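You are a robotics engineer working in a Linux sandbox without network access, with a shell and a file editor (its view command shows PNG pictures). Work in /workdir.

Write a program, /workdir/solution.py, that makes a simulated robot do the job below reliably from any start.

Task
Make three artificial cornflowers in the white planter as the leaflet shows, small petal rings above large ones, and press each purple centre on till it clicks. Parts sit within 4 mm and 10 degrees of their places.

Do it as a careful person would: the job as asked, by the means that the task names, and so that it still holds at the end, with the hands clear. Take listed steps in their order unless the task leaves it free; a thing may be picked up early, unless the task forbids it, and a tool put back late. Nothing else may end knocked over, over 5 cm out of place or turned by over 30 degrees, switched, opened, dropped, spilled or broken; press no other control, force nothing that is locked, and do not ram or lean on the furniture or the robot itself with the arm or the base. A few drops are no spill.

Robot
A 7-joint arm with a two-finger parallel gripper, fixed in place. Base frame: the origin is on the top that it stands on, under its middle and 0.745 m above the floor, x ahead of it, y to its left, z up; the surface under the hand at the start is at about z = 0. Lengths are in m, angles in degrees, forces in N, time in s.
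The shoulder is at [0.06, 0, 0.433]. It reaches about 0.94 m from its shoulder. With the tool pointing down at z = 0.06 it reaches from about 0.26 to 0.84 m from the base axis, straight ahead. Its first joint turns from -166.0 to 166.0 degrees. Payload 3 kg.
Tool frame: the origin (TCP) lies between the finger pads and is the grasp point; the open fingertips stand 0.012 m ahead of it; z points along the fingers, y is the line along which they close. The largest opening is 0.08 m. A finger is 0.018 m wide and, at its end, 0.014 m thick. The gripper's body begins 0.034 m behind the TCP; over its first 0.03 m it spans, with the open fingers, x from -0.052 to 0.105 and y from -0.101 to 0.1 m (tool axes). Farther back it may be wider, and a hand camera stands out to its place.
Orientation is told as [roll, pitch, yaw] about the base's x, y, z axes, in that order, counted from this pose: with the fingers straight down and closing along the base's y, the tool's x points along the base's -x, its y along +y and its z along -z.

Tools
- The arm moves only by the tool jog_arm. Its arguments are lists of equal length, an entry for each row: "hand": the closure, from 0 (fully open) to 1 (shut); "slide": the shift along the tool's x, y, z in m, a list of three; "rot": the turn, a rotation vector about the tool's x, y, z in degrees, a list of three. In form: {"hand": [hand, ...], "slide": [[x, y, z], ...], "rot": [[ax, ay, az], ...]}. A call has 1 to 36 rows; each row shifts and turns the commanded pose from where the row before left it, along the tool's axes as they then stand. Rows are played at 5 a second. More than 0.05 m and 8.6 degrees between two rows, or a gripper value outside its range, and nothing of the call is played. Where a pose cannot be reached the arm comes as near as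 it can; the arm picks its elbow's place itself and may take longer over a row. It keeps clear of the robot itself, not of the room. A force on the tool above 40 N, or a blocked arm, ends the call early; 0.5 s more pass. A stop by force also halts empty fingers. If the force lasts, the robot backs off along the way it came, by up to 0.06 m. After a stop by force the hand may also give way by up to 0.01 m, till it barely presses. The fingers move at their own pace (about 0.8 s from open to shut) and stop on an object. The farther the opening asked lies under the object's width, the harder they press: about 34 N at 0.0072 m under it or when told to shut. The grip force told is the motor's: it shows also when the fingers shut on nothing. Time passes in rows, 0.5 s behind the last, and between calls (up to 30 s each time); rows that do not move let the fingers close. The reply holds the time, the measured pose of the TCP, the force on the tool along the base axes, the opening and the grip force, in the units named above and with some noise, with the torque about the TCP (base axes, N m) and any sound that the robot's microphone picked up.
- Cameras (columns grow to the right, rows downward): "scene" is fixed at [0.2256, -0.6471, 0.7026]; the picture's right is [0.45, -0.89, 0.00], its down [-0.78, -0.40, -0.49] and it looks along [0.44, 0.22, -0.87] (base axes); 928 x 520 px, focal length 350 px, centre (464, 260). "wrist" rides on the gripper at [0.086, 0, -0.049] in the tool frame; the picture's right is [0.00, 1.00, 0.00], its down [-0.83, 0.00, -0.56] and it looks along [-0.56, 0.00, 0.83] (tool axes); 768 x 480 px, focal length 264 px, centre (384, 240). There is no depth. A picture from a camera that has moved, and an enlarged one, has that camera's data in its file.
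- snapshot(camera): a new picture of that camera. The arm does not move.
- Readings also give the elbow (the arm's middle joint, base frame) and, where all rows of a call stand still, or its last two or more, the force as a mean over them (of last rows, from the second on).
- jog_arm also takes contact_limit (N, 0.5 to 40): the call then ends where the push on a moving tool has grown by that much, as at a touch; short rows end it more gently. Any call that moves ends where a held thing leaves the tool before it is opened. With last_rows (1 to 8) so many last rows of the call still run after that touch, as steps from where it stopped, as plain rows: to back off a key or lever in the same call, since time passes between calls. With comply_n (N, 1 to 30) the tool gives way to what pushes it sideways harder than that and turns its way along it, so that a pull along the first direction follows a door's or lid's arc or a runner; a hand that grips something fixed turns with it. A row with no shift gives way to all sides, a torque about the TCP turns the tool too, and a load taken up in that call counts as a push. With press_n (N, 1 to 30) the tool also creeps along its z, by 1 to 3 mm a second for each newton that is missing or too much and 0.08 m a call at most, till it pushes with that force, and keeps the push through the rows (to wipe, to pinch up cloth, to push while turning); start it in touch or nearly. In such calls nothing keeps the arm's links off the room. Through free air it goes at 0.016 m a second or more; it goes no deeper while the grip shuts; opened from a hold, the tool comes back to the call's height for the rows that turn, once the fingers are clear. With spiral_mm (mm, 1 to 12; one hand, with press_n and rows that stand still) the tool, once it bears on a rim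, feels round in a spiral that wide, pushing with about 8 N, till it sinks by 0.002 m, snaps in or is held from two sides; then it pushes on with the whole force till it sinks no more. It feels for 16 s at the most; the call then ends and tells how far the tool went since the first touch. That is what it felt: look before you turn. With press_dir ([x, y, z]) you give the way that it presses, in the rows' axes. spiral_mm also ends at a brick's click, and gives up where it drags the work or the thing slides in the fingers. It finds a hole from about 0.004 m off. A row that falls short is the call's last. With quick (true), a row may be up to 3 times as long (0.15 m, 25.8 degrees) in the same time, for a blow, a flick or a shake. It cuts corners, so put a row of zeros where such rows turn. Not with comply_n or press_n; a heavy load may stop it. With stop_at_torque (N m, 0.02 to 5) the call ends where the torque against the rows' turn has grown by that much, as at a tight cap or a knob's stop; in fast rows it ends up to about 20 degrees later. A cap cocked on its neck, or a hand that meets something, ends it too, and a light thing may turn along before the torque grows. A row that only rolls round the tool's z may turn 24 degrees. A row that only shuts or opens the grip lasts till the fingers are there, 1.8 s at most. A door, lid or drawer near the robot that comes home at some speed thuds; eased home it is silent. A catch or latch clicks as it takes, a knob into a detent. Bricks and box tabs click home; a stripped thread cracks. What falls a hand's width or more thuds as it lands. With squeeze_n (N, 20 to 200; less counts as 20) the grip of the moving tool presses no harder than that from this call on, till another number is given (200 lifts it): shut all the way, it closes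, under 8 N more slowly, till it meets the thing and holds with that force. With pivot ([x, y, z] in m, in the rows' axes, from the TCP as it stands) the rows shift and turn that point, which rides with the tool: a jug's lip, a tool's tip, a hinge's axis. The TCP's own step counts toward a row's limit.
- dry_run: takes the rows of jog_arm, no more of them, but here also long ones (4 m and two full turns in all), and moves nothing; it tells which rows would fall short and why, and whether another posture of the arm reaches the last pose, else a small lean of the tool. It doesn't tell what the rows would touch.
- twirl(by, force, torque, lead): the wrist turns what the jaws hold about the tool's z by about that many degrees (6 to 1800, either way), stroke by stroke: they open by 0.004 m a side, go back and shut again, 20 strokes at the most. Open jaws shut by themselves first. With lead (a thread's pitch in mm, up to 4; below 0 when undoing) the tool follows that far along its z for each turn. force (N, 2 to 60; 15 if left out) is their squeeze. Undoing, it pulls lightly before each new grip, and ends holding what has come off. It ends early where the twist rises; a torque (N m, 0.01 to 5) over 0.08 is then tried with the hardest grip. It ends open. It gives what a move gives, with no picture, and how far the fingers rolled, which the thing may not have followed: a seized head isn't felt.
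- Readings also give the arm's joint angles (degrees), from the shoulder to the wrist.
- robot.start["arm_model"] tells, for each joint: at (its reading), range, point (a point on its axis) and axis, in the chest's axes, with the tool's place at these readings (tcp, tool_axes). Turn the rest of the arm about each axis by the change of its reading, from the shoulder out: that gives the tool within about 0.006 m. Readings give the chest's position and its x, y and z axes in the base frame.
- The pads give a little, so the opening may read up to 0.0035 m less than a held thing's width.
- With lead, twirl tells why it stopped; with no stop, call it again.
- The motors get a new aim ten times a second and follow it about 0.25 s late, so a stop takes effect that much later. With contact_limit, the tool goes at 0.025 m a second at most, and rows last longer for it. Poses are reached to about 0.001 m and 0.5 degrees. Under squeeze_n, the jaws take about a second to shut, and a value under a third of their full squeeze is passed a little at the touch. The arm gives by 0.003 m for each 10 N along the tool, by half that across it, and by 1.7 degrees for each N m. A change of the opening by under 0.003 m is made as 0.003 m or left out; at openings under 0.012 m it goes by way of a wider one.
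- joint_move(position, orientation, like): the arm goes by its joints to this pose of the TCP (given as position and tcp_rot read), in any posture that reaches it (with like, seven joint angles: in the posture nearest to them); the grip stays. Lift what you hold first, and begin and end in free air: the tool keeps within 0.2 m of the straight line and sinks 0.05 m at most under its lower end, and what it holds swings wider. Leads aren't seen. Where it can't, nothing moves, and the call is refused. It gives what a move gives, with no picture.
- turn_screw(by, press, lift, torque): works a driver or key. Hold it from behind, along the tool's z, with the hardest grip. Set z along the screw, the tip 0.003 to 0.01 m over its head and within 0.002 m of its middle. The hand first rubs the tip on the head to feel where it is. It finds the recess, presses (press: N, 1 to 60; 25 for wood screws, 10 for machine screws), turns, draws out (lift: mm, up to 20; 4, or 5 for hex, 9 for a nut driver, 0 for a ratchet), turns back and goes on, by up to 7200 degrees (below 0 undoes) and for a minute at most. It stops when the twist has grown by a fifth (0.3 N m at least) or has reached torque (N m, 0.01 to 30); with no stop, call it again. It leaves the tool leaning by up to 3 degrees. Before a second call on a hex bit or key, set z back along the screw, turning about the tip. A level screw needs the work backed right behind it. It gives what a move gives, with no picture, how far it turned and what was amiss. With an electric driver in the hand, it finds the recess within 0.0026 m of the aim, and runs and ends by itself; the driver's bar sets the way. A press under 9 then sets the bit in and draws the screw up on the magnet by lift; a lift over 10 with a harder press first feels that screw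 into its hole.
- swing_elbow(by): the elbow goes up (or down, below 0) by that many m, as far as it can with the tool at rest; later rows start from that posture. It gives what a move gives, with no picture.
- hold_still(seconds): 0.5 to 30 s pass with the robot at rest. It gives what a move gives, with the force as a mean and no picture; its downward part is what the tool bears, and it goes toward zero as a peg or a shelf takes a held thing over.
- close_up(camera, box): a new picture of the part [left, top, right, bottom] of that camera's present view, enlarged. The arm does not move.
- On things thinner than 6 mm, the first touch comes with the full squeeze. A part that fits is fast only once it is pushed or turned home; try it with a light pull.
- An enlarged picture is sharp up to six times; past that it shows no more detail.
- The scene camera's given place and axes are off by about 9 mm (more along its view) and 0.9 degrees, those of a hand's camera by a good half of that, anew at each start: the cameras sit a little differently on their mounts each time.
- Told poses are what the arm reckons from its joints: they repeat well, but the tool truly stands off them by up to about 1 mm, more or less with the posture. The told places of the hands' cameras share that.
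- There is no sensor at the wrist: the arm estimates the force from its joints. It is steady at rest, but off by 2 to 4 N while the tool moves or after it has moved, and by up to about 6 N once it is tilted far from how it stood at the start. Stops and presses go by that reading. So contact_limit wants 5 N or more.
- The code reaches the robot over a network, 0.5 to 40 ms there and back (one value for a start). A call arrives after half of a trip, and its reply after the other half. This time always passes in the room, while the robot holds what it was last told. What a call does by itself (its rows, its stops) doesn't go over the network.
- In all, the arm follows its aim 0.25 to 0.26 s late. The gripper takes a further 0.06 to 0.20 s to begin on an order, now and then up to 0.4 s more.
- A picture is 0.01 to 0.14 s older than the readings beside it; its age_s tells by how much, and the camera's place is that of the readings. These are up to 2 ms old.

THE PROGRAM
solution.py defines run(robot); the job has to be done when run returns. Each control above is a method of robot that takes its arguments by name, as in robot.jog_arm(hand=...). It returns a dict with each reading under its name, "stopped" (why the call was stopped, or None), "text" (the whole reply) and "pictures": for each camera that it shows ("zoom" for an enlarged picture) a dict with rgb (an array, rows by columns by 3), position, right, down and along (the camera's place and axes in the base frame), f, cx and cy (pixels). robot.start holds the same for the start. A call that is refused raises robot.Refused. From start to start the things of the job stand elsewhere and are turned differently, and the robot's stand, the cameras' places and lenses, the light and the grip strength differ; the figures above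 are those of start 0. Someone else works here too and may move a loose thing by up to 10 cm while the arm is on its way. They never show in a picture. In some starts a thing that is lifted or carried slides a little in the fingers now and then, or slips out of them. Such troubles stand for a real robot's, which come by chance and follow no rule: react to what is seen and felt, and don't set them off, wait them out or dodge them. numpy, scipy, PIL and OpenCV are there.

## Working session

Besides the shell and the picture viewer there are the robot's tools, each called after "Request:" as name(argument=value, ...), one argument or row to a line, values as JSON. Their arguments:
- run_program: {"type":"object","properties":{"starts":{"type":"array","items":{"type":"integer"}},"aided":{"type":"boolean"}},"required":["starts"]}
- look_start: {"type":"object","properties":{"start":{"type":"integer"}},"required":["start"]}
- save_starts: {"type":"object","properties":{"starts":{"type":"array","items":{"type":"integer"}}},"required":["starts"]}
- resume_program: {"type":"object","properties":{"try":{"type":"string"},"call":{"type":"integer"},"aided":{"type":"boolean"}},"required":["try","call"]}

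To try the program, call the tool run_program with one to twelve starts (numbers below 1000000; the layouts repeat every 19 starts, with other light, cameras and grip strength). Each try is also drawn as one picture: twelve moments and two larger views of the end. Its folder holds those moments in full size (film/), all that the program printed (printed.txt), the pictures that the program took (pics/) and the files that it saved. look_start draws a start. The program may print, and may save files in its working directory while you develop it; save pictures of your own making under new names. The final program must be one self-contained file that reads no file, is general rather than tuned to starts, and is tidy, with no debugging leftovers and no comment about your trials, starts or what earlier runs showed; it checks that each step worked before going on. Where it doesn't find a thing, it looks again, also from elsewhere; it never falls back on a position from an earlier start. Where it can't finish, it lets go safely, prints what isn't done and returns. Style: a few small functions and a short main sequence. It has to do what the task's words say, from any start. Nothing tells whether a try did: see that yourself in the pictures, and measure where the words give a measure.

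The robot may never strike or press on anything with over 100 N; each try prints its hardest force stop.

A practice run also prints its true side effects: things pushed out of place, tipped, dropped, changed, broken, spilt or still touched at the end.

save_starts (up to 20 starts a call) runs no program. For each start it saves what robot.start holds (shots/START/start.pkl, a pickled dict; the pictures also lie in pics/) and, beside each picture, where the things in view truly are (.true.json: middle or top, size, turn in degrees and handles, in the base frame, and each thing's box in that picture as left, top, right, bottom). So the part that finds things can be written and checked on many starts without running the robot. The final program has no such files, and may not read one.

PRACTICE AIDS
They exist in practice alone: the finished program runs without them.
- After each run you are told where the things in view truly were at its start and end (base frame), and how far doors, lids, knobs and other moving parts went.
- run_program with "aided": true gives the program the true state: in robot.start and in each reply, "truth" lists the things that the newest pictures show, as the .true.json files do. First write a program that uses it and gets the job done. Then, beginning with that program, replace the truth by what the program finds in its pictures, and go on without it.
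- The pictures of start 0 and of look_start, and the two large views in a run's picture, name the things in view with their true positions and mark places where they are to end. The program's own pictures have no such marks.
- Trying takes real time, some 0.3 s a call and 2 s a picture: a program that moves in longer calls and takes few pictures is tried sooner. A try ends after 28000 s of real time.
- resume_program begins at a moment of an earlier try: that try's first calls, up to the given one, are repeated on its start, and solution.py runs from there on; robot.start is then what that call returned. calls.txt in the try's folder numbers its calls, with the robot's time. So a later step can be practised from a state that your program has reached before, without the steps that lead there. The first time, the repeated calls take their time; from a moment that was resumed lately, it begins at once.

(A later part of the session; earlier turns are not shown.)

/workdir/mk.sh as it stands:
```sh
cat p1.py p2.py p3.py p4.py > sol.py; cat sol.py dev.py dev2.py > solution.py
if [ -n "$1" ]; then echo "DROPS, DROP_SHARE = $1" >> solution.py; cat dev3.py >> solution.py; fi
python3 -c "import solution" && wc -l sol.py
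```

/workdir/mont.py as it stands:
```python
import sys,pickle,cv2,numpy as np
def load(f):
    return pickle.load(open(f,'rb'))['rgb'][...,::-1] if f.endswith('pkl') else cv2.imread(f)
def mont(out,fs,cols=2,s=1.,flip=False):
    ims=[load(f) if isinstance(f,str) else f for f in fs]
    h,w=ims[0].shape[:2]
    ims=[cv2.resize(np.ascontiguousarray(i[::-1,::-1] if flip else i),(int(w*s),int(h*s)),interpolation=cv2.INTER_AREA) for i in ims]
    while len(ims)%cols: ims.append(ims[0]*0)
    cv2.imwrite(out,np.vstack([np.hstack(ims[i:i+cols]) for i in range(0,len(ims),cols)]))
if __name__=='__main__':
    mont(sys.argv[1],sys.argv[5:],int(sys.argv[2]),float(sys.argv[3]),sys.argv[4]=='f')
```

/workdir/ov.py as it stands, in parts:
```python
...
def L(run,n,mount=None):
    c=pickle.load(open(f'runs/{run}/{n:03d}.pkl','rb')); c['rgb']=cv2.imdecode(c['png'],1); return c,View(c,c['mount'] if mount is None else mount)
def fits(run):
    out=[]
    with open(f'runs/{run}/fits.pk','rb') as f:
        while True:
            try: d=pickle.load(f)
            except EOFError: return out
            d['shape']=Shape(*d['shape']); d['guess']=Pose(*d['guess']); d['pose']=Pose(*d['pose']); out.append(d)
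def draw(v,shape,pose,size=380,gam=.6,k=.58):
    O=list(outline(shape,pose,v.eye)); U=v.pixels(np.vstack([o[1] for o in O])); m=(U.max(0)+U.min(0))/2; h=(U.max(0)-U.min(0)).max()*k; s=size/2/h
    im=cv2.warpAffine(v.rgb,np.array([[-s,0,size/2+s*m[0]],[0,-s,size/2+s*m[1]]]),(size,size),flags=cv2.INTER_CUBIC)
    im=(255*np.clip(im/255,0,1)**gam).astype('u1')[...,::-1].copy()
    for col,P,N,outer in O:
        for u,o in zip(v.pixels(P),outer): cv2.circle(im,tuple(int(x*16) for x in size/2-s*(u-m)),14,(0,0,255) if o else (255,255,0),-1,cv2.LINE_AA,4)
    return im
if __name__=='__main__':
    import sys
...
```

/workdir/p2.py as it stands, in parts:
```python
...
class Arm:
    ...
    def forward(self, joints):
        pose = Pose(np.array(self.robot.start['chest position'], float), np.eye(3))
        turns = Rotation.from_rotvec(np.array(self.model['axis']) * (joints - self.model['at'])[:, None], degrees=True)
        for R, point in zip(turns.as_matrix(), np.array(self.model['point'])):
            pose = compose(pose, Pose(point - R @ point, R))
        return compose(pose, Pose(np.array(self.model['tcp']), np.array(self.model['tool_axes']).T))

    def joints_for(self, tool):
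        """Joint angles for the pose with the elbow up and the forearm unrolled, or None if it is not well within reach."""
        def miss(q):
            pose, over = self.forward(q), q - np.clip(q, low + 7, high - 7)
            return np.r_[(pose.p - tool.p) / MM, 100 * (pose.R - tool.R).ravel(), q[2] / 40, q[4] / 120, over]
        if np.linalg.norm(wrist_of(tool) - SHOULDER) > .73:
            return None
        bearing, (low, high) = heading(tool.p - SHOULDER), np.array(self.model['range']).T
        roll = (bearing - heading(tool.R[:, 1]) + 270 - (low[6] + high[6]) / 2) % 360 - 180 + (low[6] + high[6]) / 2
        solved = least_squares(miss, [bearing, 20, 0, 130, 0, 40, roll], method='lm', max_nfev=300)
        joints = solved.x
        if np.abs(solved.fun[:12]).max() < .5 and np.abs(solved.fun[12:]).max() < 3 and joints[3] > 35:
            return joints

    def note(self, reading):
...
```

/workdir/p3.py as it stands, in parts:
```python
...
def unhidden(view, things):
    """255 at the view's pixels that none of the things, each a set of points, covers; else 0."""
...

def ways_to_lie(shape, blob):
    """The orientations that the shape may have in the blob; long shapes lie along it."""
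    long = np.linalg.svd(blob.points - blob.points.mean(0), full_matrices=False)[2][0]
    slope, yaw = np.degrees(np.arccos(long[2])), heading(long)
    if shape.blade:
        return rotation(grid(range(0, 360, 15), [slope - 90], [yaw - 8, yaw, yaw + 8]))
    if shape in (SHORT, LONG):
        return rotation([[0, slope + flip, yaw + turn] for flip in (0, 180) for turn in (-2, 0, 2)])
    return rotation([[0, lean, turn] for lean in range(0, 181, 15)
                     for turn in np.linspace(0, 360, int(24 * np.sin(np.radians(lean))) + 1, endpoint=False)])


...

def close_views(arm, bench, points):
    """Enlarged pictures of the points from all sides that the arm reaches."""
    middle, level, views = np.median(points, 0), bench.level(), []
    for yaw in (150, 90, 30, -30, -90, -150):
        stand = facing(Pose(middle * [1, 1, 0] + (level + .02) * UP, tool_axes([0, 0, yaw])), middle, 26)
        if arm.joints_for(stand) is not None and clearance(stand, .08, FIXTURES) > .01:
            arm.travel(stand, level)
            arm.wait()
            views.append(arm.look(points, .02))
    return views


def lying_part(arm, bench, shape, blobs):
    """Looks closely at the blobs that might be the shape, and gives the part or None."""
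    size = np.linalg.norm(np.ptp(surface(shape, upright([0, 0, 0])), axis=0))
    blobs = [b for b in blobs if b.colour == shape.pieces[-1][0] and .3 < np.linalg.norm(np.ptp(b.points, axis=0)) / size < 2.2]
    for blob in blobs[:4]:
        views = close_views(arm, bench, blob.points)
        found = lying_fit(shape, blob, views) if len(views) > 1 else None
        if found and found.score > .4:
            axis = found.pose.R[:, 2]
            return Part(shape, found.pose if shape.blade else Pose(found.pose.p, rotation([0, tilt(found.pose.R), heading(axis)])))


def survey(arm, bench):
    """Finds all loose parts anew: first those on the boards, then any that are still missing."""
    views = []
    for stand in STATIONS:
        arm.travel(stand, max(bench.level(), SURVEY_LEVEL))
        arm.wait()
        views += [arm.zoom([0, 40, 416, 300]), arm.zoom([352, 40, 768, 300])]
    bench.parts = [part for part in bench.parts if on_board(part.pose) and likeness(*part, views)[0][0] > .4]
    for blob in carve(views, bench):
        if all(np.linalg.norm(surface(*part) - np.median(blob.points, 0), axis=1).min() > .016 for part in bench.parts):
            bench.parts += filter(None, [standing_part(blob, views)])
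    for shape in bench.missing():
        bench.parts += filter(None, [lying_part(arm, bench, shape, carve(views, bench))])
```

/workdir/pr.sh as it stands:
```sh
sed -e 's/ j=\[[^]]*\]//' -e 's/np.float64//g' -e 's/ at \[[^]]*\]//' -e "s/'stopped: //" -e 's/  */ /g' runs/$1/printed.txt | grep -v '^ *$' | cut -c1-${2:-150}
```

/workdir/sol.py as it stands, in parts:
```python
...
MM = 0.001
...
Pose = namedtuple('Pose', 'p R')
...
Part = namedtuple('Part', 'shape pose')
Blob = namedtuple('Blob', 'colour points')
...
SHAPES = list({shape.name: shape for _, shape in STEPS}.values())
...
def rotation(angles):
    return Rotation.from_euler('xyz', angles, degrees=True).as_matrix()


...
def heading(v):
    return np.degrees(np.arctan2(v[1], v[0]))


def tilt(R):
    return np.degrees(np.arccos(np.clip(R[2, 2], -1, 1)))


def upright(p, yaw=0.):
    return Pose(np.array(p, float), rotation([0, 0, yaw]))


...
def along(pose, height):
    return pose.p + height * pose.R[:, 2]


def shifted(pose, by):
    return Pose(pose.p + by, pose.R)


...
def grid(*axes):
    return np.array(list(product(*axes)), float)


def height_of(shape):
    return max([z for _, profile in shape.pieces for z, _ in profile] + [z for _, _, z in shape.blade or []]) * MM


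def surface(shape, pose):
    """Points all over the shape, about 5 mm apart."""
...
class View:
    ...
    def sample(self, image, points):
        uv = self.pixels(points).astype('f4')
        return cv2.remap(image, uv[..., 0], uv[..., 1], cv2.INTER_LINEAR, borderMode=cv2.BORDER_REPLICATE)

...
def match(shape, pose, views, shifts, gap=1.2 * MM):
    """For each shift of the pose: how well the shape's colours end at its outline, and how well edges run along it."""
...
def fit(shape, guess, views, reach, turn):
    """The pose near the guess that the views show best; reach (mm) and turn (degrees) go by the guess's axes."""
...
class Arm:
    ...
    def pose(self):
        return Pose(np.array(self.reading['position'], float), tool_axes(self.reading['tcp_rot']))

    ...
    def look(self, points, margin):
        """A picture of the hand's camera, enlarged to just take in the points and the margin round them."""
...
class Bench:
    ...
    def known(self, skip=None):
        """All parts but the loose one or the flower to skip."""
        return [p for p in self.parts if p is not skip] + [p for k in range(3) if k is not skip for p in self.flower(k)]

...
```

```bash
cd /workdir && grep -E 'got|put|DEV|stopped|Trouble|==' runs/016_start43/printed.txt | head -24 | cut -c1-170 | sed 's/  */ /g' | tail -14;  bash pr.sh 016_start42 260 | grep -A400 '== 0 leaf' | grep -v planter | head -7
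```

```text
 put 2s t=287.8 p=[0.3215, -0.3229, 0.1422] r=[0.4, -36.0, 76.6] j=[-66, 26, 6, 133, 27, 53, -158] w=0.0171 
== 0 leaf pair t=293.1
 got 1s t=322.2 p=[0.078, -0.2919, 0.057] r=[0.4, -0.5, 3.2] j=[-162, -85, 124, 158, 120, 74, -145] w=0.0119 
 ! t=335.4 p=[0.3226, -0.3144, 0.24] r=[0.1, 0.2, 26.7] j=[-135, -77, 89, 147, 82, 80, -128] w=0.0119 ['the upper arm leant on something, up to 36 N', 'hardest press of
 put 1s t=356.1 p=[0.3261, -0.3057, 0.1578] r=[0.5, 0.2, 27.1] j=[-137, -79, 102, 146, 94, 74, -129] w=0.0238 ['hardest press of base, trunk or arm so far: 33 N']
 ! t=360.9 p=[0.3206, -0.302, 0.2323] r=[0.1, 0.1, 26.5] j=[-132, -77, 90, 149, 83, 79, -127] w=0.0238 ['the upper arm leant on something, up to 42 N', 'hardest press o
== 1 leaf pair t=360.9
 ! t=363.3 p=[0.32, -0.3026, 0.2347] r=[0.0, 0.3, 26.3] j=[-132, -77, 90, 149, 83, 79, -127] w=0.0297 ['the upper arm leant on something, up to 14 N', 'hardest press of
Trouble: the arm was stopped on its way.
 ! t=366.6 p=[0.3201, -0.3025, 0.2655] r=[0.0, 0.2, 26.3] j=[-131, -77, 85, 149, 78, 81, -126] w=0.0497 ['the upper arm leant on something, up to 25 N', 'hardest press 
 ! t=368.2 p=[0.3227, -0.3025, 0.3102] r=[-0.6, 0.2, 27.0] j=[-130, -76, 78, 148, 72, 84, -126] w=0.0497 ['the upper arm leant on something, up to 41 N', 'hardest press
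Trouble: the arm was stopped on its way.
 ! t=373.1 p=[0.3264, -0.3, 0.3667] r=[-1.3, 0.2, 28.1] j=[-129, -75, 69, 145, 65, 88, -125] w=0.0696 ['the forearm leant on something, up to 31 N', 'hardest press of b
Trouble: the arm was stopped on its way.
== 0 leaf pair t=290.3
 fit leaf pair [54, 55] d=[-0.1 1.2 0.6] tilt=0.3 s=0.79 c=0.64
 got 1s t=319.5 p=[0.0773, -0.3291, 0.0575] r=[-0.1, -0.4, 10.4] w=0.0119 
 DEV drop at t=323.5 p=[0.1937, -0.3221, 0.0796] r=[-2.8, -6.7, 21.6] w=0.0119 
Trouble: dev drop.
 fit leaf pair [58, 59] d=[ 1.2 1.4 -4.8] tilt=2.2 s=0.28 c=0.09
 lying 9s leaf pair 2064 [78, 79, 80, 81, 82, 83] mid=[ 0.2048 -0.3203 0.0343] tilt=22 s=0.68 true [([0.204, -0.321, 0.036], 22), ([0.192, -0.324, 0.025], 12), ([0.135, -0.382, 0.024], 0)]
```

```bash
cd /workdir && python3 - <<'E'
from ov import *
for r in sorted(glob.glob('runs/01[56]*')):
    try: F=fits(r[5:])
    except: continue
    out=[];i=0;last=None
    for d in F:
        if len(d['n'])==1 and d['shape'].hold is not None:
            i=i+1 if d['shape'].name==last else 1; last=d['shape'].name
            dd=d['guess'].R.T@(d['pose'].p-d['guess'].p)*1000; a=np.degrees(np.linalg.norm(Rotation.from_matrix(d['guess'].R.T@d['pose'].R).as_rotvec()))
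            if np.linalg.norm(dd)>2.2 or a>3: out.append((last[:7],(i-1)%3+1,dd.round().astype(int).tolist(),round(a)))
    print(r[5:],out)
E
awk '$2>1117 && $2<1127' runs/015_start25/calls.txt; awk '$2>308 && $2<316' runs/009_start27/calls.txt
```

```text
015_start23 []
015_start25 [('leaf pa', 1, [0, 0, -4], 0), ('leaf pa', 2, [0, 0, -2], 1)]
015_start26 []
015_start27 []
015_start30 [('centre', 3, [0, 0, 6], 0), ('centre', 1, [0, 0, -6], 0), ('centre', 3, [0, 0, 5], 0), ('centre', 1, [0, 0, -5], 0), ('centre', 1, [-1, 0, -2], 1)]
015_start31 []
015_start32 []
015_start33 [('short s', 3, [0, -1, 2], 0)]
015_start34 [('long st', 3, [-1, 0, -16], 1)]
015_start35 [('short s', 3, [0, 0, -2], 0), ('centre', 1, [0, 0, -5], 0)]
016_start36 []
016_start37 [('short s', 3, [-1, -1, 21], 1), ('short s', 1, [1, 1, -20], 1)]
016_start38 []
016_start39 []
016_start40 []
016_start41 []
016_start42 []
016_start43 []
809 1118.4 s jog_arm
810 1120.5 s jog_arm
811 1122.4 s jog_arm
812 1124.9 s joint_move
813 1126.2 s jog_arm
255 308.9 s jog_arm
256 309.9 s hold_still
257 309.9 s close_up
258 311.0 s jog_arm
259 311.9 s jog_arm
260 313.5 s jog_arm
261 314.7 s joint_move
```

```bash
cd /workdir && cat > slides.py <<'E'
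from ov import *
import sys
for r in sorted(sum([glob.glob(f'runs/{a}*') for a in sys.argv[1:]],[])):
    try: F=fits(r[5:])
    except: continue
    out=[];i=0;last=None;prev=None
    for d in F:
        if len(d['n'])==1 and d['shape'].hold is not None:
            c=pickle.load(open(f"{r}/{d['n'][0]:03d}.pkl",'rb')); sh=d['shape']; mid=along(d['pose'],height_of(sh)/2)
            if not c['truth']: continue
            key=sh.name.replace(' ring','').replace(' stem','')
            T=[t for t in c['truth'] if key in t['name']]
            if not T: continue
            t=min(T,key=lambda t:np.linalg.norm(t['centre']-mid))
            g=d['guess'].R.T@(t['centre']-along(d['guess'],height_of(sh)/2))*1000; e=d['guess'].R.T@(mid-t['centre'])*1000
            if np.linalg.norm(g)>3.2 or np.linalg.norm(e)>3.2: out.append(f"{sh.name[:7]}#{d['n'][0]} true{g.round().astype(int).tolist()} err{e.round().astype(int).tolist()}")
    if out: print(r[5:],'; '.join(out))
E
python3 slides.py 014 015 016; grep -l 'left the tool' runs/*/printed.txt
```

```text
014_start22 centre#184 true[-1, -1, -77] err[1, 2, 76]; centre#189 true[-1, -2, -77] err[1, 2, 77]; centre#194 true[-1, -3, -77] err[1, 3, 77]; centre#199 true[-1, -2, -76] err[1, 2, 76]; centre#204 true[0, -2, -77] err[1, 2, 76]
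014_start28 centre#184 true[-1, 0, -77] err[1, 0, 76]; centre#189 true[0, -1, -77] err[0, 1, 77]; centre#194 true[0, 0, -78] err[1, 0, 78]; centre#199 true[0, -1, -78] err[0, 1, 78]; centre#204 true[0, -1, -78] err[0, 1, 78]
015_start25 leaf pa#65 true[0, 0, -3] err[0, 0, -1]; centre#164 true[-90, -23, -77] err[90, 23, 77]; centre#167 true[-88, -24, -55] err[88, 24, 55]; centre#168 true[-89, -24, -38] err[89, 24, 37]
015_start26 pink bu#132 true[-2, 1, 2] err[2, -2, -2]
015_start30 centre#171 true[-95, 1, -78] err[95, -1, 78]; centre#174 true[-94, 1, -54] err[94, -1, 54]; centre#175 true[-95, 0, -36] err[95, -1, 42]; centre#178 true[-99, 1, -78] err[99, -1, 72]; centre#181 true[-96, 0, -54] err[96, 0, 55]; centre#182 true[-95, 1, -36] err[95, 0, 42]; centre#185 true[-99, 0, -77] err[99, 0, 72]; centre#188 true[-97, 1, -54] err[97, -1, 54]; centre#189 true[-97, 1, -36] err[97, -1, 36]; centre#194 true[-180, -93, -87] err[180, 93, 84]; centre#197 true[-162, -93, -19] err[161, 93, 18]; centre#198 true[-161, -93, -2] err[161, 93, 2]
015_start32 large b#120 true[-2, -2, 2] err[2, 2, -2]; centre#171 true[-96, -4, -78] err[96, 4, 78]; centre#174 true[-96, -4, -55] err[96, 4, 55]; centre#175 true[-95, -4, -38] err[95, 4, 39]; centre#180 true[-166, -98, -88] err[166, 98, 88]; centre#183 true[-159, -98, -20] err[159, 98, 20]; centre#184 true[-159, -98, -4] err[160, 98, 3]
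015_start33 centre#164 true[-80, -44, -79] err[80, 44, 79]; centre#167 true[-80, -45, -55] err[80, 45, 55]; centre#168 true[-80, -45, -37] err[80, 45, 37]; centre#173 true[-179, -91, -87] err[179, 91, 87]; centre#176 true[-159, -90, -20] err[160, 90, 19]; centre#177 true[-161, -90, -3] err[161, 90, 3]
015_start34 long st#33 true[0, -1, -15] err[0, 1, -1]; centre#164 true[-79, -45, -78] err[79, 44, 78]; centre#167 true[-79, -45, -54] err[80, 45, 55]; centre#168 true[-79, -45, -37] err[79, 45, 37]; centre#173 true[-178, -91, -87] err[177, 90, 86]; centre#176 true[-158, -91, -20] err[158, 91, 21]; centre#177 true[-159, -91, -3] err[159, 91, 3]
015_start35 centre#164 true[-89, -24, -78] err[89, 25, 77]; centre#167 true[-89, -24, -54] err[89, 24, 54]; centre#168 true[-90, -24, -38] err[90, 24, 37]; centre#173 true[-136, -131, -87] err[136, 131, 82]; centre#176 true[-130, -130, -21] err[130, 130, 21]; centre#177 true[-131, -131, -2] err[131, 131, 3]
016_start37 short s#51 true[1, 0, 2] err[-1, 0, 19]; short s#54 true[1, 0, -19] err[-1, 1, -1]
runs/009_start27/printed.txt
runs/015_start25/printed.txt
```

```bash
cd /workdir && python3 - <<'E'
from ov import *
for r in ['015_start25','015_start30','015_start34','015_start35','016_start37','015_start33']:
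    for d in fits(r):
        if len(d['n'])==1 and d['shape'].hold is not None:
            dd=d['guess'].R.T@(d['pose'].p-d['guess'].p)*1000
            if abs(dd[2])>2:
                v=L(r,d['n'][0])[1]; f=fit(d['shape'],d['guess'],[v],[1.4,1,1.4],d['turn'])
                print(r,d['shape'].name,d['n'],dd.round(1),'wide %.2f narrow %.2f'%(d['score'],f.score),(d['guess'].R.T@(f.pose.p-d['guess'].p)*1000).round(1))
E
python3 ov.py 015_start30 174 175 178 181 182 185 && cp v/a.png v/b.png && python3 ov.py 016_start37 50 51 54 && python3 -c "
import cv2,numpy as np
a,b=cv2.imread('v/a.png'),cv2.imread('v/b.png'); b[320:,640:]=a[:,:640]; cv2.imwrite('v/b.png',b)"
```

```text
015_start25 leaf pair [65] [-0.1  0.1 -4. ] wide 0.53 narrow 0.26 [-0.3  0.1 -0.3]
015_start25 leaf pair [77] [-0.4 -0.3 -2.3] wide 0.48 narrow 0.47 [-1.3 -0.3 -1.5]
015_start30 centre [175] [ 0.1 -0.2  5.8] wide 0.32 narrow 0.31 [-0.1 -0.1  0.1]
015_start30 centre [178] [-0.   0.1 -6.1] wide 0.38 narrow 0.26 [-0.2  0.1 -0.3]
015_start30 centre [182] [0.  0.2 5.5] wide 0.31 narrow 0.33 [-0.   0.2  0.1]
015_start30 centre [185] [ 0.  -0.2 -5. ] wide 0.37 narrow 0.26 [-0.1 -0.3 -0. ]
015_start30 centre [194] [-0.5 -0.3 -2.4] wide 0.56 narrow 0.51 [-0.9 -0.2 -0.4]
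015_start34 long stem [33] [ -1.5   0.4 -16.1] wide 0.59 narrow 0.41 [-1.7  0.5  0.2]
015_start35 short stem [51] [-0.1  0.4 -2.3] wide 0.39 narrow 0.41 [-0.2  0.4 -0.3]
015_start35 centre [173] [ 0.1 -0.3 -5. ] wide 0.51 narrow 0.40 [-0.5 -0.2 -0.5]
016_start37 short stem [51] [-0.9 -0.6 21. ] wide 0.39 narrow 0.37 [-0.  -0.5  0.1]
016_start37 short stem [54] [  0.6   0.8 -19.8] wide 0.65 narrow 0.48 [-0.6  0.5  0.1]
015_start33 short stem [51] [ 0.3 -0.6  2.2] wide 0.44 narrow 0.41 [-0.1 -0.6  0. ]
```

View /workdir/v/b.png

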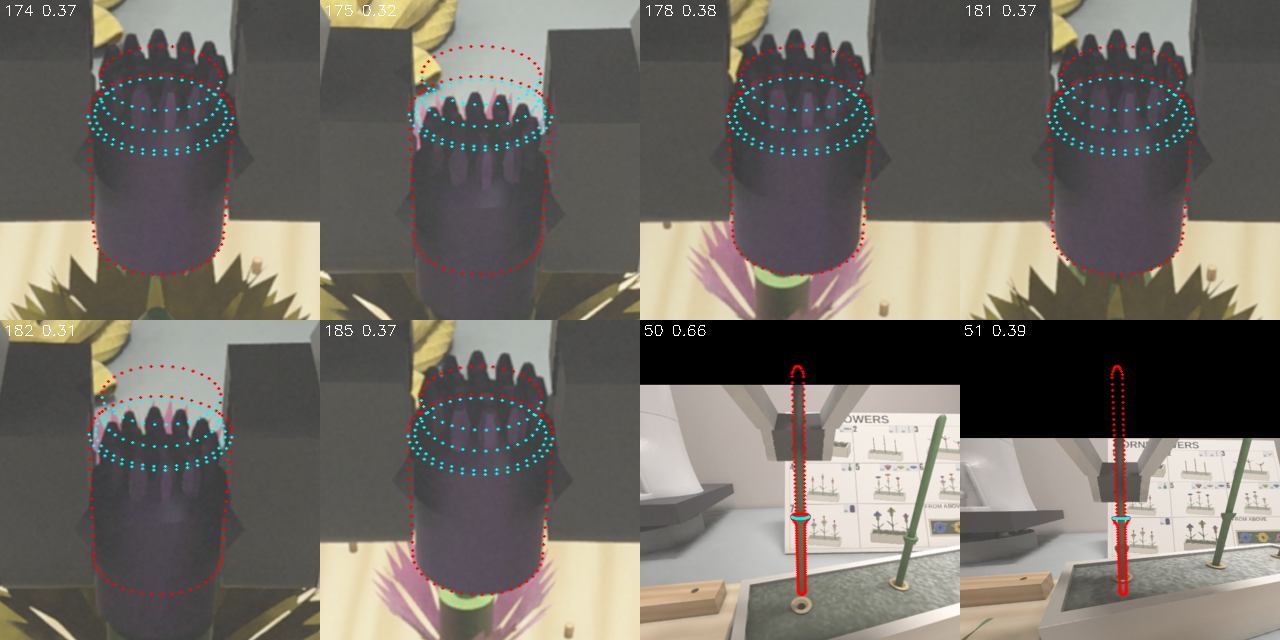

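```bash
cd /workdir && python3 - <<'E'
def sub(f,a,b):
    s=open(f).read(); assert s.count(a)==1,(f,a,s.count(a)); open(f,'w').write(s.replace(a,b))
sub('p2.py',"""            pose, over = self.forward(q), q - np.clip(q, low + 7, high - 7)
""","""            pose, over = self.forward(q), q[6] - np.clip(q[6], low[6] + 7, high[6] - 7)
""")
sub('p2.py',"""        solved = least_squares(miss, [bearing, 20, 0, 130, 0, 40, roll], method='lm', max_nfev=300)
        joints = solved.x
        if np.abs(solved.fun[:12]).max() < .5 and np.abs(solved.fun[12:]).max() < 3 and joints[3] > 35:
            return joints
""","""        solved = least_squares(miss, [bearing, 20, 0, 130, 0, 40, roll], method='lm', max_nfev=300)
        q = solved.x
        if np.abs(solved.fun[:12]).max() < .5 and (q > low + 3).all() and (q < high - 2).all() and abs(q[2]) < 28 and q[3] > 35:
            return q
""")
s=open('p3.py').read(); i=s.index("def ways_to_lie("); j=s.index("def close_views(")
s=s[:i]+'''def swarm(shape, blob, views, known, count=2400):
    """Poses that keep the shape inside its colour in all views, bred from random ones through the blob; the best first."""
    rng, local = np.random.default_rng(0), surface(shape, upright([0, 0, 0]))
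    middle, maps = local.mean(0), []
    local = rng.permutation(local - middle)[:90]
    for view in views:
        mask = cv2.dilate(view.mask(shape.pieces[-1][0]), np.ones((3, 3)))
        mask = np.where(unhidden(view, known) > 0, mask, .6 * mask)
        maps.append(cv2.GaussianBlur(mask, (0, 0), MM * view.f / np.linalg.norm(view.eye - blob.points[0])))
    R = Rotation.from_quat(rng.normal(size=(count, 4)))
    p = rng.choice(blob.points, count) - R.apply(rng.choice(local, count))
    for spread in np.geomspace(.008, .001, 14):
        score = np.full(count, -np.inf)
        for _ in range(2):
            pass
    return


'''+s[j:] if False else s
E
cat > t17.py <<'E'
from ov import *
import time,sys
S={s.name:s for s in SHAPES}
def swarm(shape, blob, views, known, count=2400):
    rng, local = np.random.default_rng(0), surface(shape, upright([0, 0, 0]))
    middle, maps = local.mean(0), []
    local = rng.permutation(local - middle)[:90]
    for view in views:
        mask = view.mask(shape.pieces[-1][0]) * np.where(unhidden(view, known), 1, .6).astype('f4')
        maps.append(cv2.GaussianBlur(mask, (0, 0), MM * view.f / np.linalg.norm(view.eye - blob.points[0])))
    turns = Rotation.from_quat(rng.normal(size=(count, 4)))
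    p, R, best = rng.choice(blob.points, count) - turns.apply(rng.choice(local, count)), turns.as_matrix(), np.full(count, -np.inf)
    for step in np.geomspace(.01, .0006, 60):
        p2 = p + step * rng.normal(size=p.shape)
        R2 = Rotation.from_rotvec(step / np.abs(local).max() * rng.normal(size=p.shape)).as_matrix() @ R
        points = p2[:, None] + local @ R2.swapaxes(1, 2)
        score = np.mean([v.sample(m, points).mean(1) for v, m in zip(views, maps)], 0) + 30 * np.minimum(points[..., 2].min(1), 0)
        better = score > best
        p[better], R[better], best[better] = p2[better], R2[better], score[better]
        keep = np.argsort(-best)[:max(int(.93 * len(best)), 60)]
        p, R, best = p[keep], R[keep], best[keep]
    return [Pose(a - b @ middle, b) for a, b in zip(p, R)], best
def lying2(shape, blob, views, known):
    poses,best=swarm(shape,blob,views,known)
    poses+= [Pose(along(q,height_of(shape)),q.R*[1,-1,-1]) for q in poses[:6]]
    reach, turn = [3, 3, max(3, 40 * height_of(shape))], [20, 20, 20 if shape.blade else .5]
    poses.sort(key=lambda q:-match(shape,q,views,np.zeros((1,3)),2*MM)[0][0])
    picks=[]
    for q in poses:
        if all(np.abs(q.R[:,2]@o.R[:,2]-1)>.03 or np.linalg.norm(q.p-o.p)>.005 for o in picks): picks.append(q)
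    fits=[fit(shape,q,views,reach,turn) for q in picks[:10]]
    return fit(shape,max(fits,key=lambda f:f.score).pose,views,reach,turn),[(round(f.score,2),round(tilt(f.pose.R))) for f in sorted(fits,key=lambda f:-f.score)[:5]]
def cases(r):
    with open(f'runs/{r}/lying.pk','rb') as f:
        while True:
            try: yield pickle.load(f)
            except EOFError: return
if __name__=='__main__':
  ims=[]
  for r,nmax in (('016_start40',5),('016_start42',3),('016_start37',1)):
    for d in list(cases(r))[:nmax]:
        V=[L(r,n)[1] for n in d['n']]; sh=S[d['shape']]; t0=time.time()
        f,top=lying2(sh,Blob(*d['blob']),V,[])
        print(r,sh.name,along(f.pose,height_of(sh)/2).round(4),round(tilt(f.pose.R)),round(f.score,2),top,round(time.time()-t0))
        ims.append(draw(V[0],sh,f.pose,300,k=.7))
  mont('v/a.png',ims,5)
E
bash mk.sh; python3 t17.py
```

```text
1027 sol.py
016_start40 long stem [ 0.1751 -0.3506  0.0162] 90 0.71 [(np.float64(0.71), 90), (np.float64(0.71), 90), (np.float64(0.7), 90), (np.float64(0.63), 90), (np.float64(0.61), 90)] 7
016_start40 leaf pair [ 0.1929 -0.3172  0.0244] 42 0.69 [(np.float64(0.69), 42), (np.float64(0.68), 42), (np.float64(0.39), 50), (np.float64(0.25), 84), (np.float64(0.22), 33)] 6
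016_start40 leaf pair [ 0.1428 -0.3714  0.0245] 41 0.74 [(np.float64(0.74), 41), (np.float64(0.22), 41), (np.float64(0.2), 50), (np.float64(0.19), 43), (np.float64(0.19), 8)] 6
016_start40 leaf pair [ 0.2064 -0.3275  0.0126] 87 0.26 [(np.float64(0.25), 83), (np.float64(0.23), 61), (np.float64(0.23), 49), (np.float64(0.23), 91), (np.float64(0.22), 77)] 6
016_start40 leaf pair [ 0.1377 -0.4211  0.0198] 102 0.25 [(np.float64(0.24), 103), (np.float64(0.22), 35), (np.float64(0.22), 42), (np.float64(0.22), 46), (np.float64(0.21), 34)] 5
016_start42 leaf pair [ 0.1977 -0.3192  0.0289] 22 0.33 [(np.float64(0.32), 22), (np.float64(0.31), 23), (np.float64(0.25), 29), (np.float64(0.24), 157), (np.float64(0.23), 74)] 5
016_start42 leaf pair [ 0.2037 -0.3215  0.0307] 17 0.33 [(np.float64(0.29), 18), (np.float64(0.28), 28), (np.float64(0.27), 33), (np.float64(0.27), 32), (np.float64(0.26), 159)] 5
016_start42 leaf pair [ 0.2026 -0.32    0.0342] 23 0.32 [(np.float64(0.24), 26), (np.float64(0.24), 19), (np.float64(0.23), 33), (np.float64(0.23), 70), (np.float64(0.23), 35)] 6
016_start37 pink bud ring [ 0.5716 -0.3189  0.0157] 74 0.43 [(np.float64(0.43), 74), (np.float64(0.42), 73), (np.float64(0.41), 72), (np.float64(0.25), 61), (np.float64(0.21), 64)] 5
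```

```bash
cd /workdir && sed -i 's/reach, turn = \[3, 3, max(3, 40 \* height_of(shape))\]/reach, turn = [6.1] * 3/; s/(round(f.score,2),round(tilt/(round(float(f.score),2),round(tilt/' t17.py && python3 t17.py
```

```text
016_start40 long stem [ 0.1751 -0.3506  0.0162] 90 0.71 [(0.71, 90), (0.71, 90), (0.7, 90), (0.63, 90), (0.59, 91)] 8
016_start40 leaf pair [ 0.1929 -0.3172  0.0244] 42 0.69 [(0.69, 42), (0.68, 42), (0.4, 50), (0.24, 84), (0.22, 33)] 7
016_start40 leaf pair [ 0.1428 -0.3714  0.0245] 41 0.74 [(0.74, 41), (0.23, 49), (0.22, 41), (0.2, 29), (0.2, 43)] 8
016_start40 leaf pair [ 0.2064 -0.3276  0.0125] 88 0.26 [(0.25, 84), (0.23, 61), (0.23, 90), (0.23, 49), (0.22, 77)] 8
016_start40 leaf pair [ 0.1433 -0.3768  0.0119] 76 0.27 [(0.27, 78), (0.25, 103), (0.24, 50), (0.23, 45), (0.22, 42)] 8
016_start42 leaf pair [ 0.2023 -0.3198  0.0353] 22 0.35 [(0.34, 22), (0.34, 16), (0.33, 26), (0.27, 37), (0.26, 157)] 7
016_start42 leaf pair [ 0.2059 -0.3239  0.0187] 163 0.33 [(0.33, 161), (0.32, 29), (0.32, 18), (0.28, 28), (0.27, 44)] 7
016_start42 leaf pair [ 0.2026 -0.3199  0.0347] 20 0.34 [(0.33, 21), (0.31, 14), (0.31, 32), (0.25, 163), (0.23, 33)] 8
016_start37 pink bud ring [ 0.5716 -0.3189  0.0157] 74 0.43 [(0.43, 74), (0.42, 74), (0.38, 72), (0.24, 61), (0.22, 64)] 7
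```

```bash
cd /workdir && python3 - <<'E'
s=open('p3.py').read(); i=s.index("def ways_to_lie("); j=s.index("def close_views(")
s=s[:i]+'''def swarm(shape, blob, views, known, rng, count=2400):
    """Poses that keep the shape inside its colour in all views, bred from random ones through the blob."""
    local, maps = surface(shape, upright([0, 0, 0])), []
    middle = local.mean(0)
    local = rng.permutation(local - middle)[:90]
    for view in views:
        mask = view.mask(shape.pieces[-1][0]) * np.where(unhidden(view, known), 1, .6).astype('f4')
        maps.append(cv2.GaussianBlur(mask, (0, 0), MM * view.f / np.linalg.norm(view.eye - blob.points[0])))
    turns = Rotation.from_quat(rng.normal(size=(count, 4)))
    p, R, best = rng.choice(blob.points, count) - turns.apply(rng.choice(local, count)), turns.as_matrix(), np.full(count, -np.inf)
    for step in np.geomspace(.01, .0006, 60):
        new_p = p + step * rng.normal(size=p.shape)
        new_R = Rotation.from_rotvec(step / np.abs(local).max() * rng.normal(size=p.shape)).as_matrix() @ R
        points = new_p[:, None] + local @ new_R.swapaxes(1, 2)
        score = np.mean([v.sample(m, points).mean(1) for v, m in zip(views, maps)], 0) + 30 * np.minimum(points[..., 2].min(1), 0)
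        better = score > best
        p[better], R[better], best[better] = new_p[better], new_R[better], score[better]
        keep = np.argsort(-best)[:max(int(.93 * len(best)), 100)]
        p, R, best = p[keep], R[keep], best[keep]
    return [Pose(a - b @ middle, b) for a, b in zip(p, R)]


def lying_fit(shape, blob, views, known):
    """The shape's best fit to the blob's views in any orientation."""
    rng, shifts, half = np.random.default_rng(0), grid(*[range(-4, 5, 2)] * 3) * MM, height_of(shape) / 2

    def scored(pose, turn=np.zeros(3)):
        R = pose.R @ Rotation.from_rotvec(turn).as_matrix()
        pose = Pose(along(pose, half) - half * R[:, 2], R)
        score = sum(match(shape, pose, views, shifts, 1.6 * MM))
        return score.max(), shifted(pose, shifts[score.argmax()])
    tries = [scored(pose) for pose in swarm(shape, blob, views, known, rng)]
    for angle in np.array([.006, .005, .004, .003, .002]) / max(2 * half, .02):
        tries = sorted(tries, key=lambda t: -t[0])[:12]
        tries += [scored(pose, angle * rng.normal(size=3)) for _, pose in tries for _ in range(6)]
    poses = [pose for _, pose in sorted(tries, key=lambda t: -t[0])[:4]]
    poses += [scored(pose, [np.pi, 0, 0])[1] for pose in poses[:2]]
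    return max((fit(shape, pose, views, [3] * 3, [20, 20, 20 if shape.blade else .5]) for pose in poses), key=lambda f: f.score)


'''+s[j:]
s=s.replace("def close_views(arm, bench, points):","def close_views(arm, bench, points, margin):").replace("arm.look(points, .02))","arm.look(points, margin))")
i=s.index("def lying_part("); j=s.index("def survey(")
s=s[:i]+'''def lying_part(arm, bench, shape, blobs):
    """Looks closely at the blobs that might be the shape, and gives the part or None."""
    size = np.ptp(surface(shape, upright([0, 0, 0])), axis=0).max()
    blobs = [(b, np.ptp(b.points[:, :2], axis=0).max()) for b in blobs if b.colour == shape.pieces[-1][0]]
    for blob, extent in [(b, extent) for b, extent in blobs if extent < 1.5 * size + .03][:4]:
        views = close_views(arm, bench, blob.points, .015 + .7 * max(size - extent, 0))
        found = len(views) > 1 and lying_fit(shape, blob, views, [surface(*part) for part in bench.known()])
        if found and found.score > .37:
            axis = found.pose.R[:, 2]
            return Part(shape, found.pose if shape.blade else Pose(found.pose.p, rotation([0, tilt(found.pose.R), heading(axis)])))


'''+s[j:]
open('p3.py','w').write(s)
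E
cat > t17.py <<'E'
from ov import *
import time,sys
S={s.name:s for s in SHAPES}
def cases(r):
    with open(f'runs/{r}/lying.pk','rb') as f:
        while True:
            try: yield pickle.load(f)
            except EOFError: return
if __name__=='__main__':
  ims=[]
  for a in sys.argv[1:]:
    r,idx=a.split(':'); C=list(cases(r))
    for d in [C[int(i)] for i in idx.split(',')]:
        V=[L(r,n)[1] for n in d['n']]; sh=S[d['shape']]; t0=time.time()
        f=lying_fit(sh,Blob(*d['blob']),V,[])
        print(r,sh.name,along(f.pose,height_of(sh)/2).round(4),round(tilt(f.pose.R)),round(f.score,2),round(time.time()-t0))
        ims.append(draw(V[0],sh,f.pose,300,k=.7))
  mont('v/a.png',ims,min(4,len(ims)))
E
bash mk.sh; python3 t17.py 016_start40:0,1,2,3 016_start42:0,1,2 016_start37:0
```

```text
1042 sol.py
016_start40 long stem [ 0.1751 -0.3506  0.0163] 90 0.71 16
016_start40 leaf pair [ 0.1929 -0.3172  0.0244] 42 0.69 15
016_start40 leaf pair [ 0.1428 -0.3714  0.0245] 41 0.74 15
016_start40 leaf pair [ 0.2115 -0.3289  0.0131] 69 0.28 16
016_start42 leaf pair [ 0.2048 -0.3203  0.0343] 22 0.68 15
016_start42 leaf pair [ 0.2047 -0.3204  0.0341] 22 0.71 15
016_start42 leaf pair [ 0.2048 -0.3202  0.0343] 21 0.62 16
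016_start37 pink bud ring [ 0.5715 -0.3188  0.0159] 74 0.43 15
```

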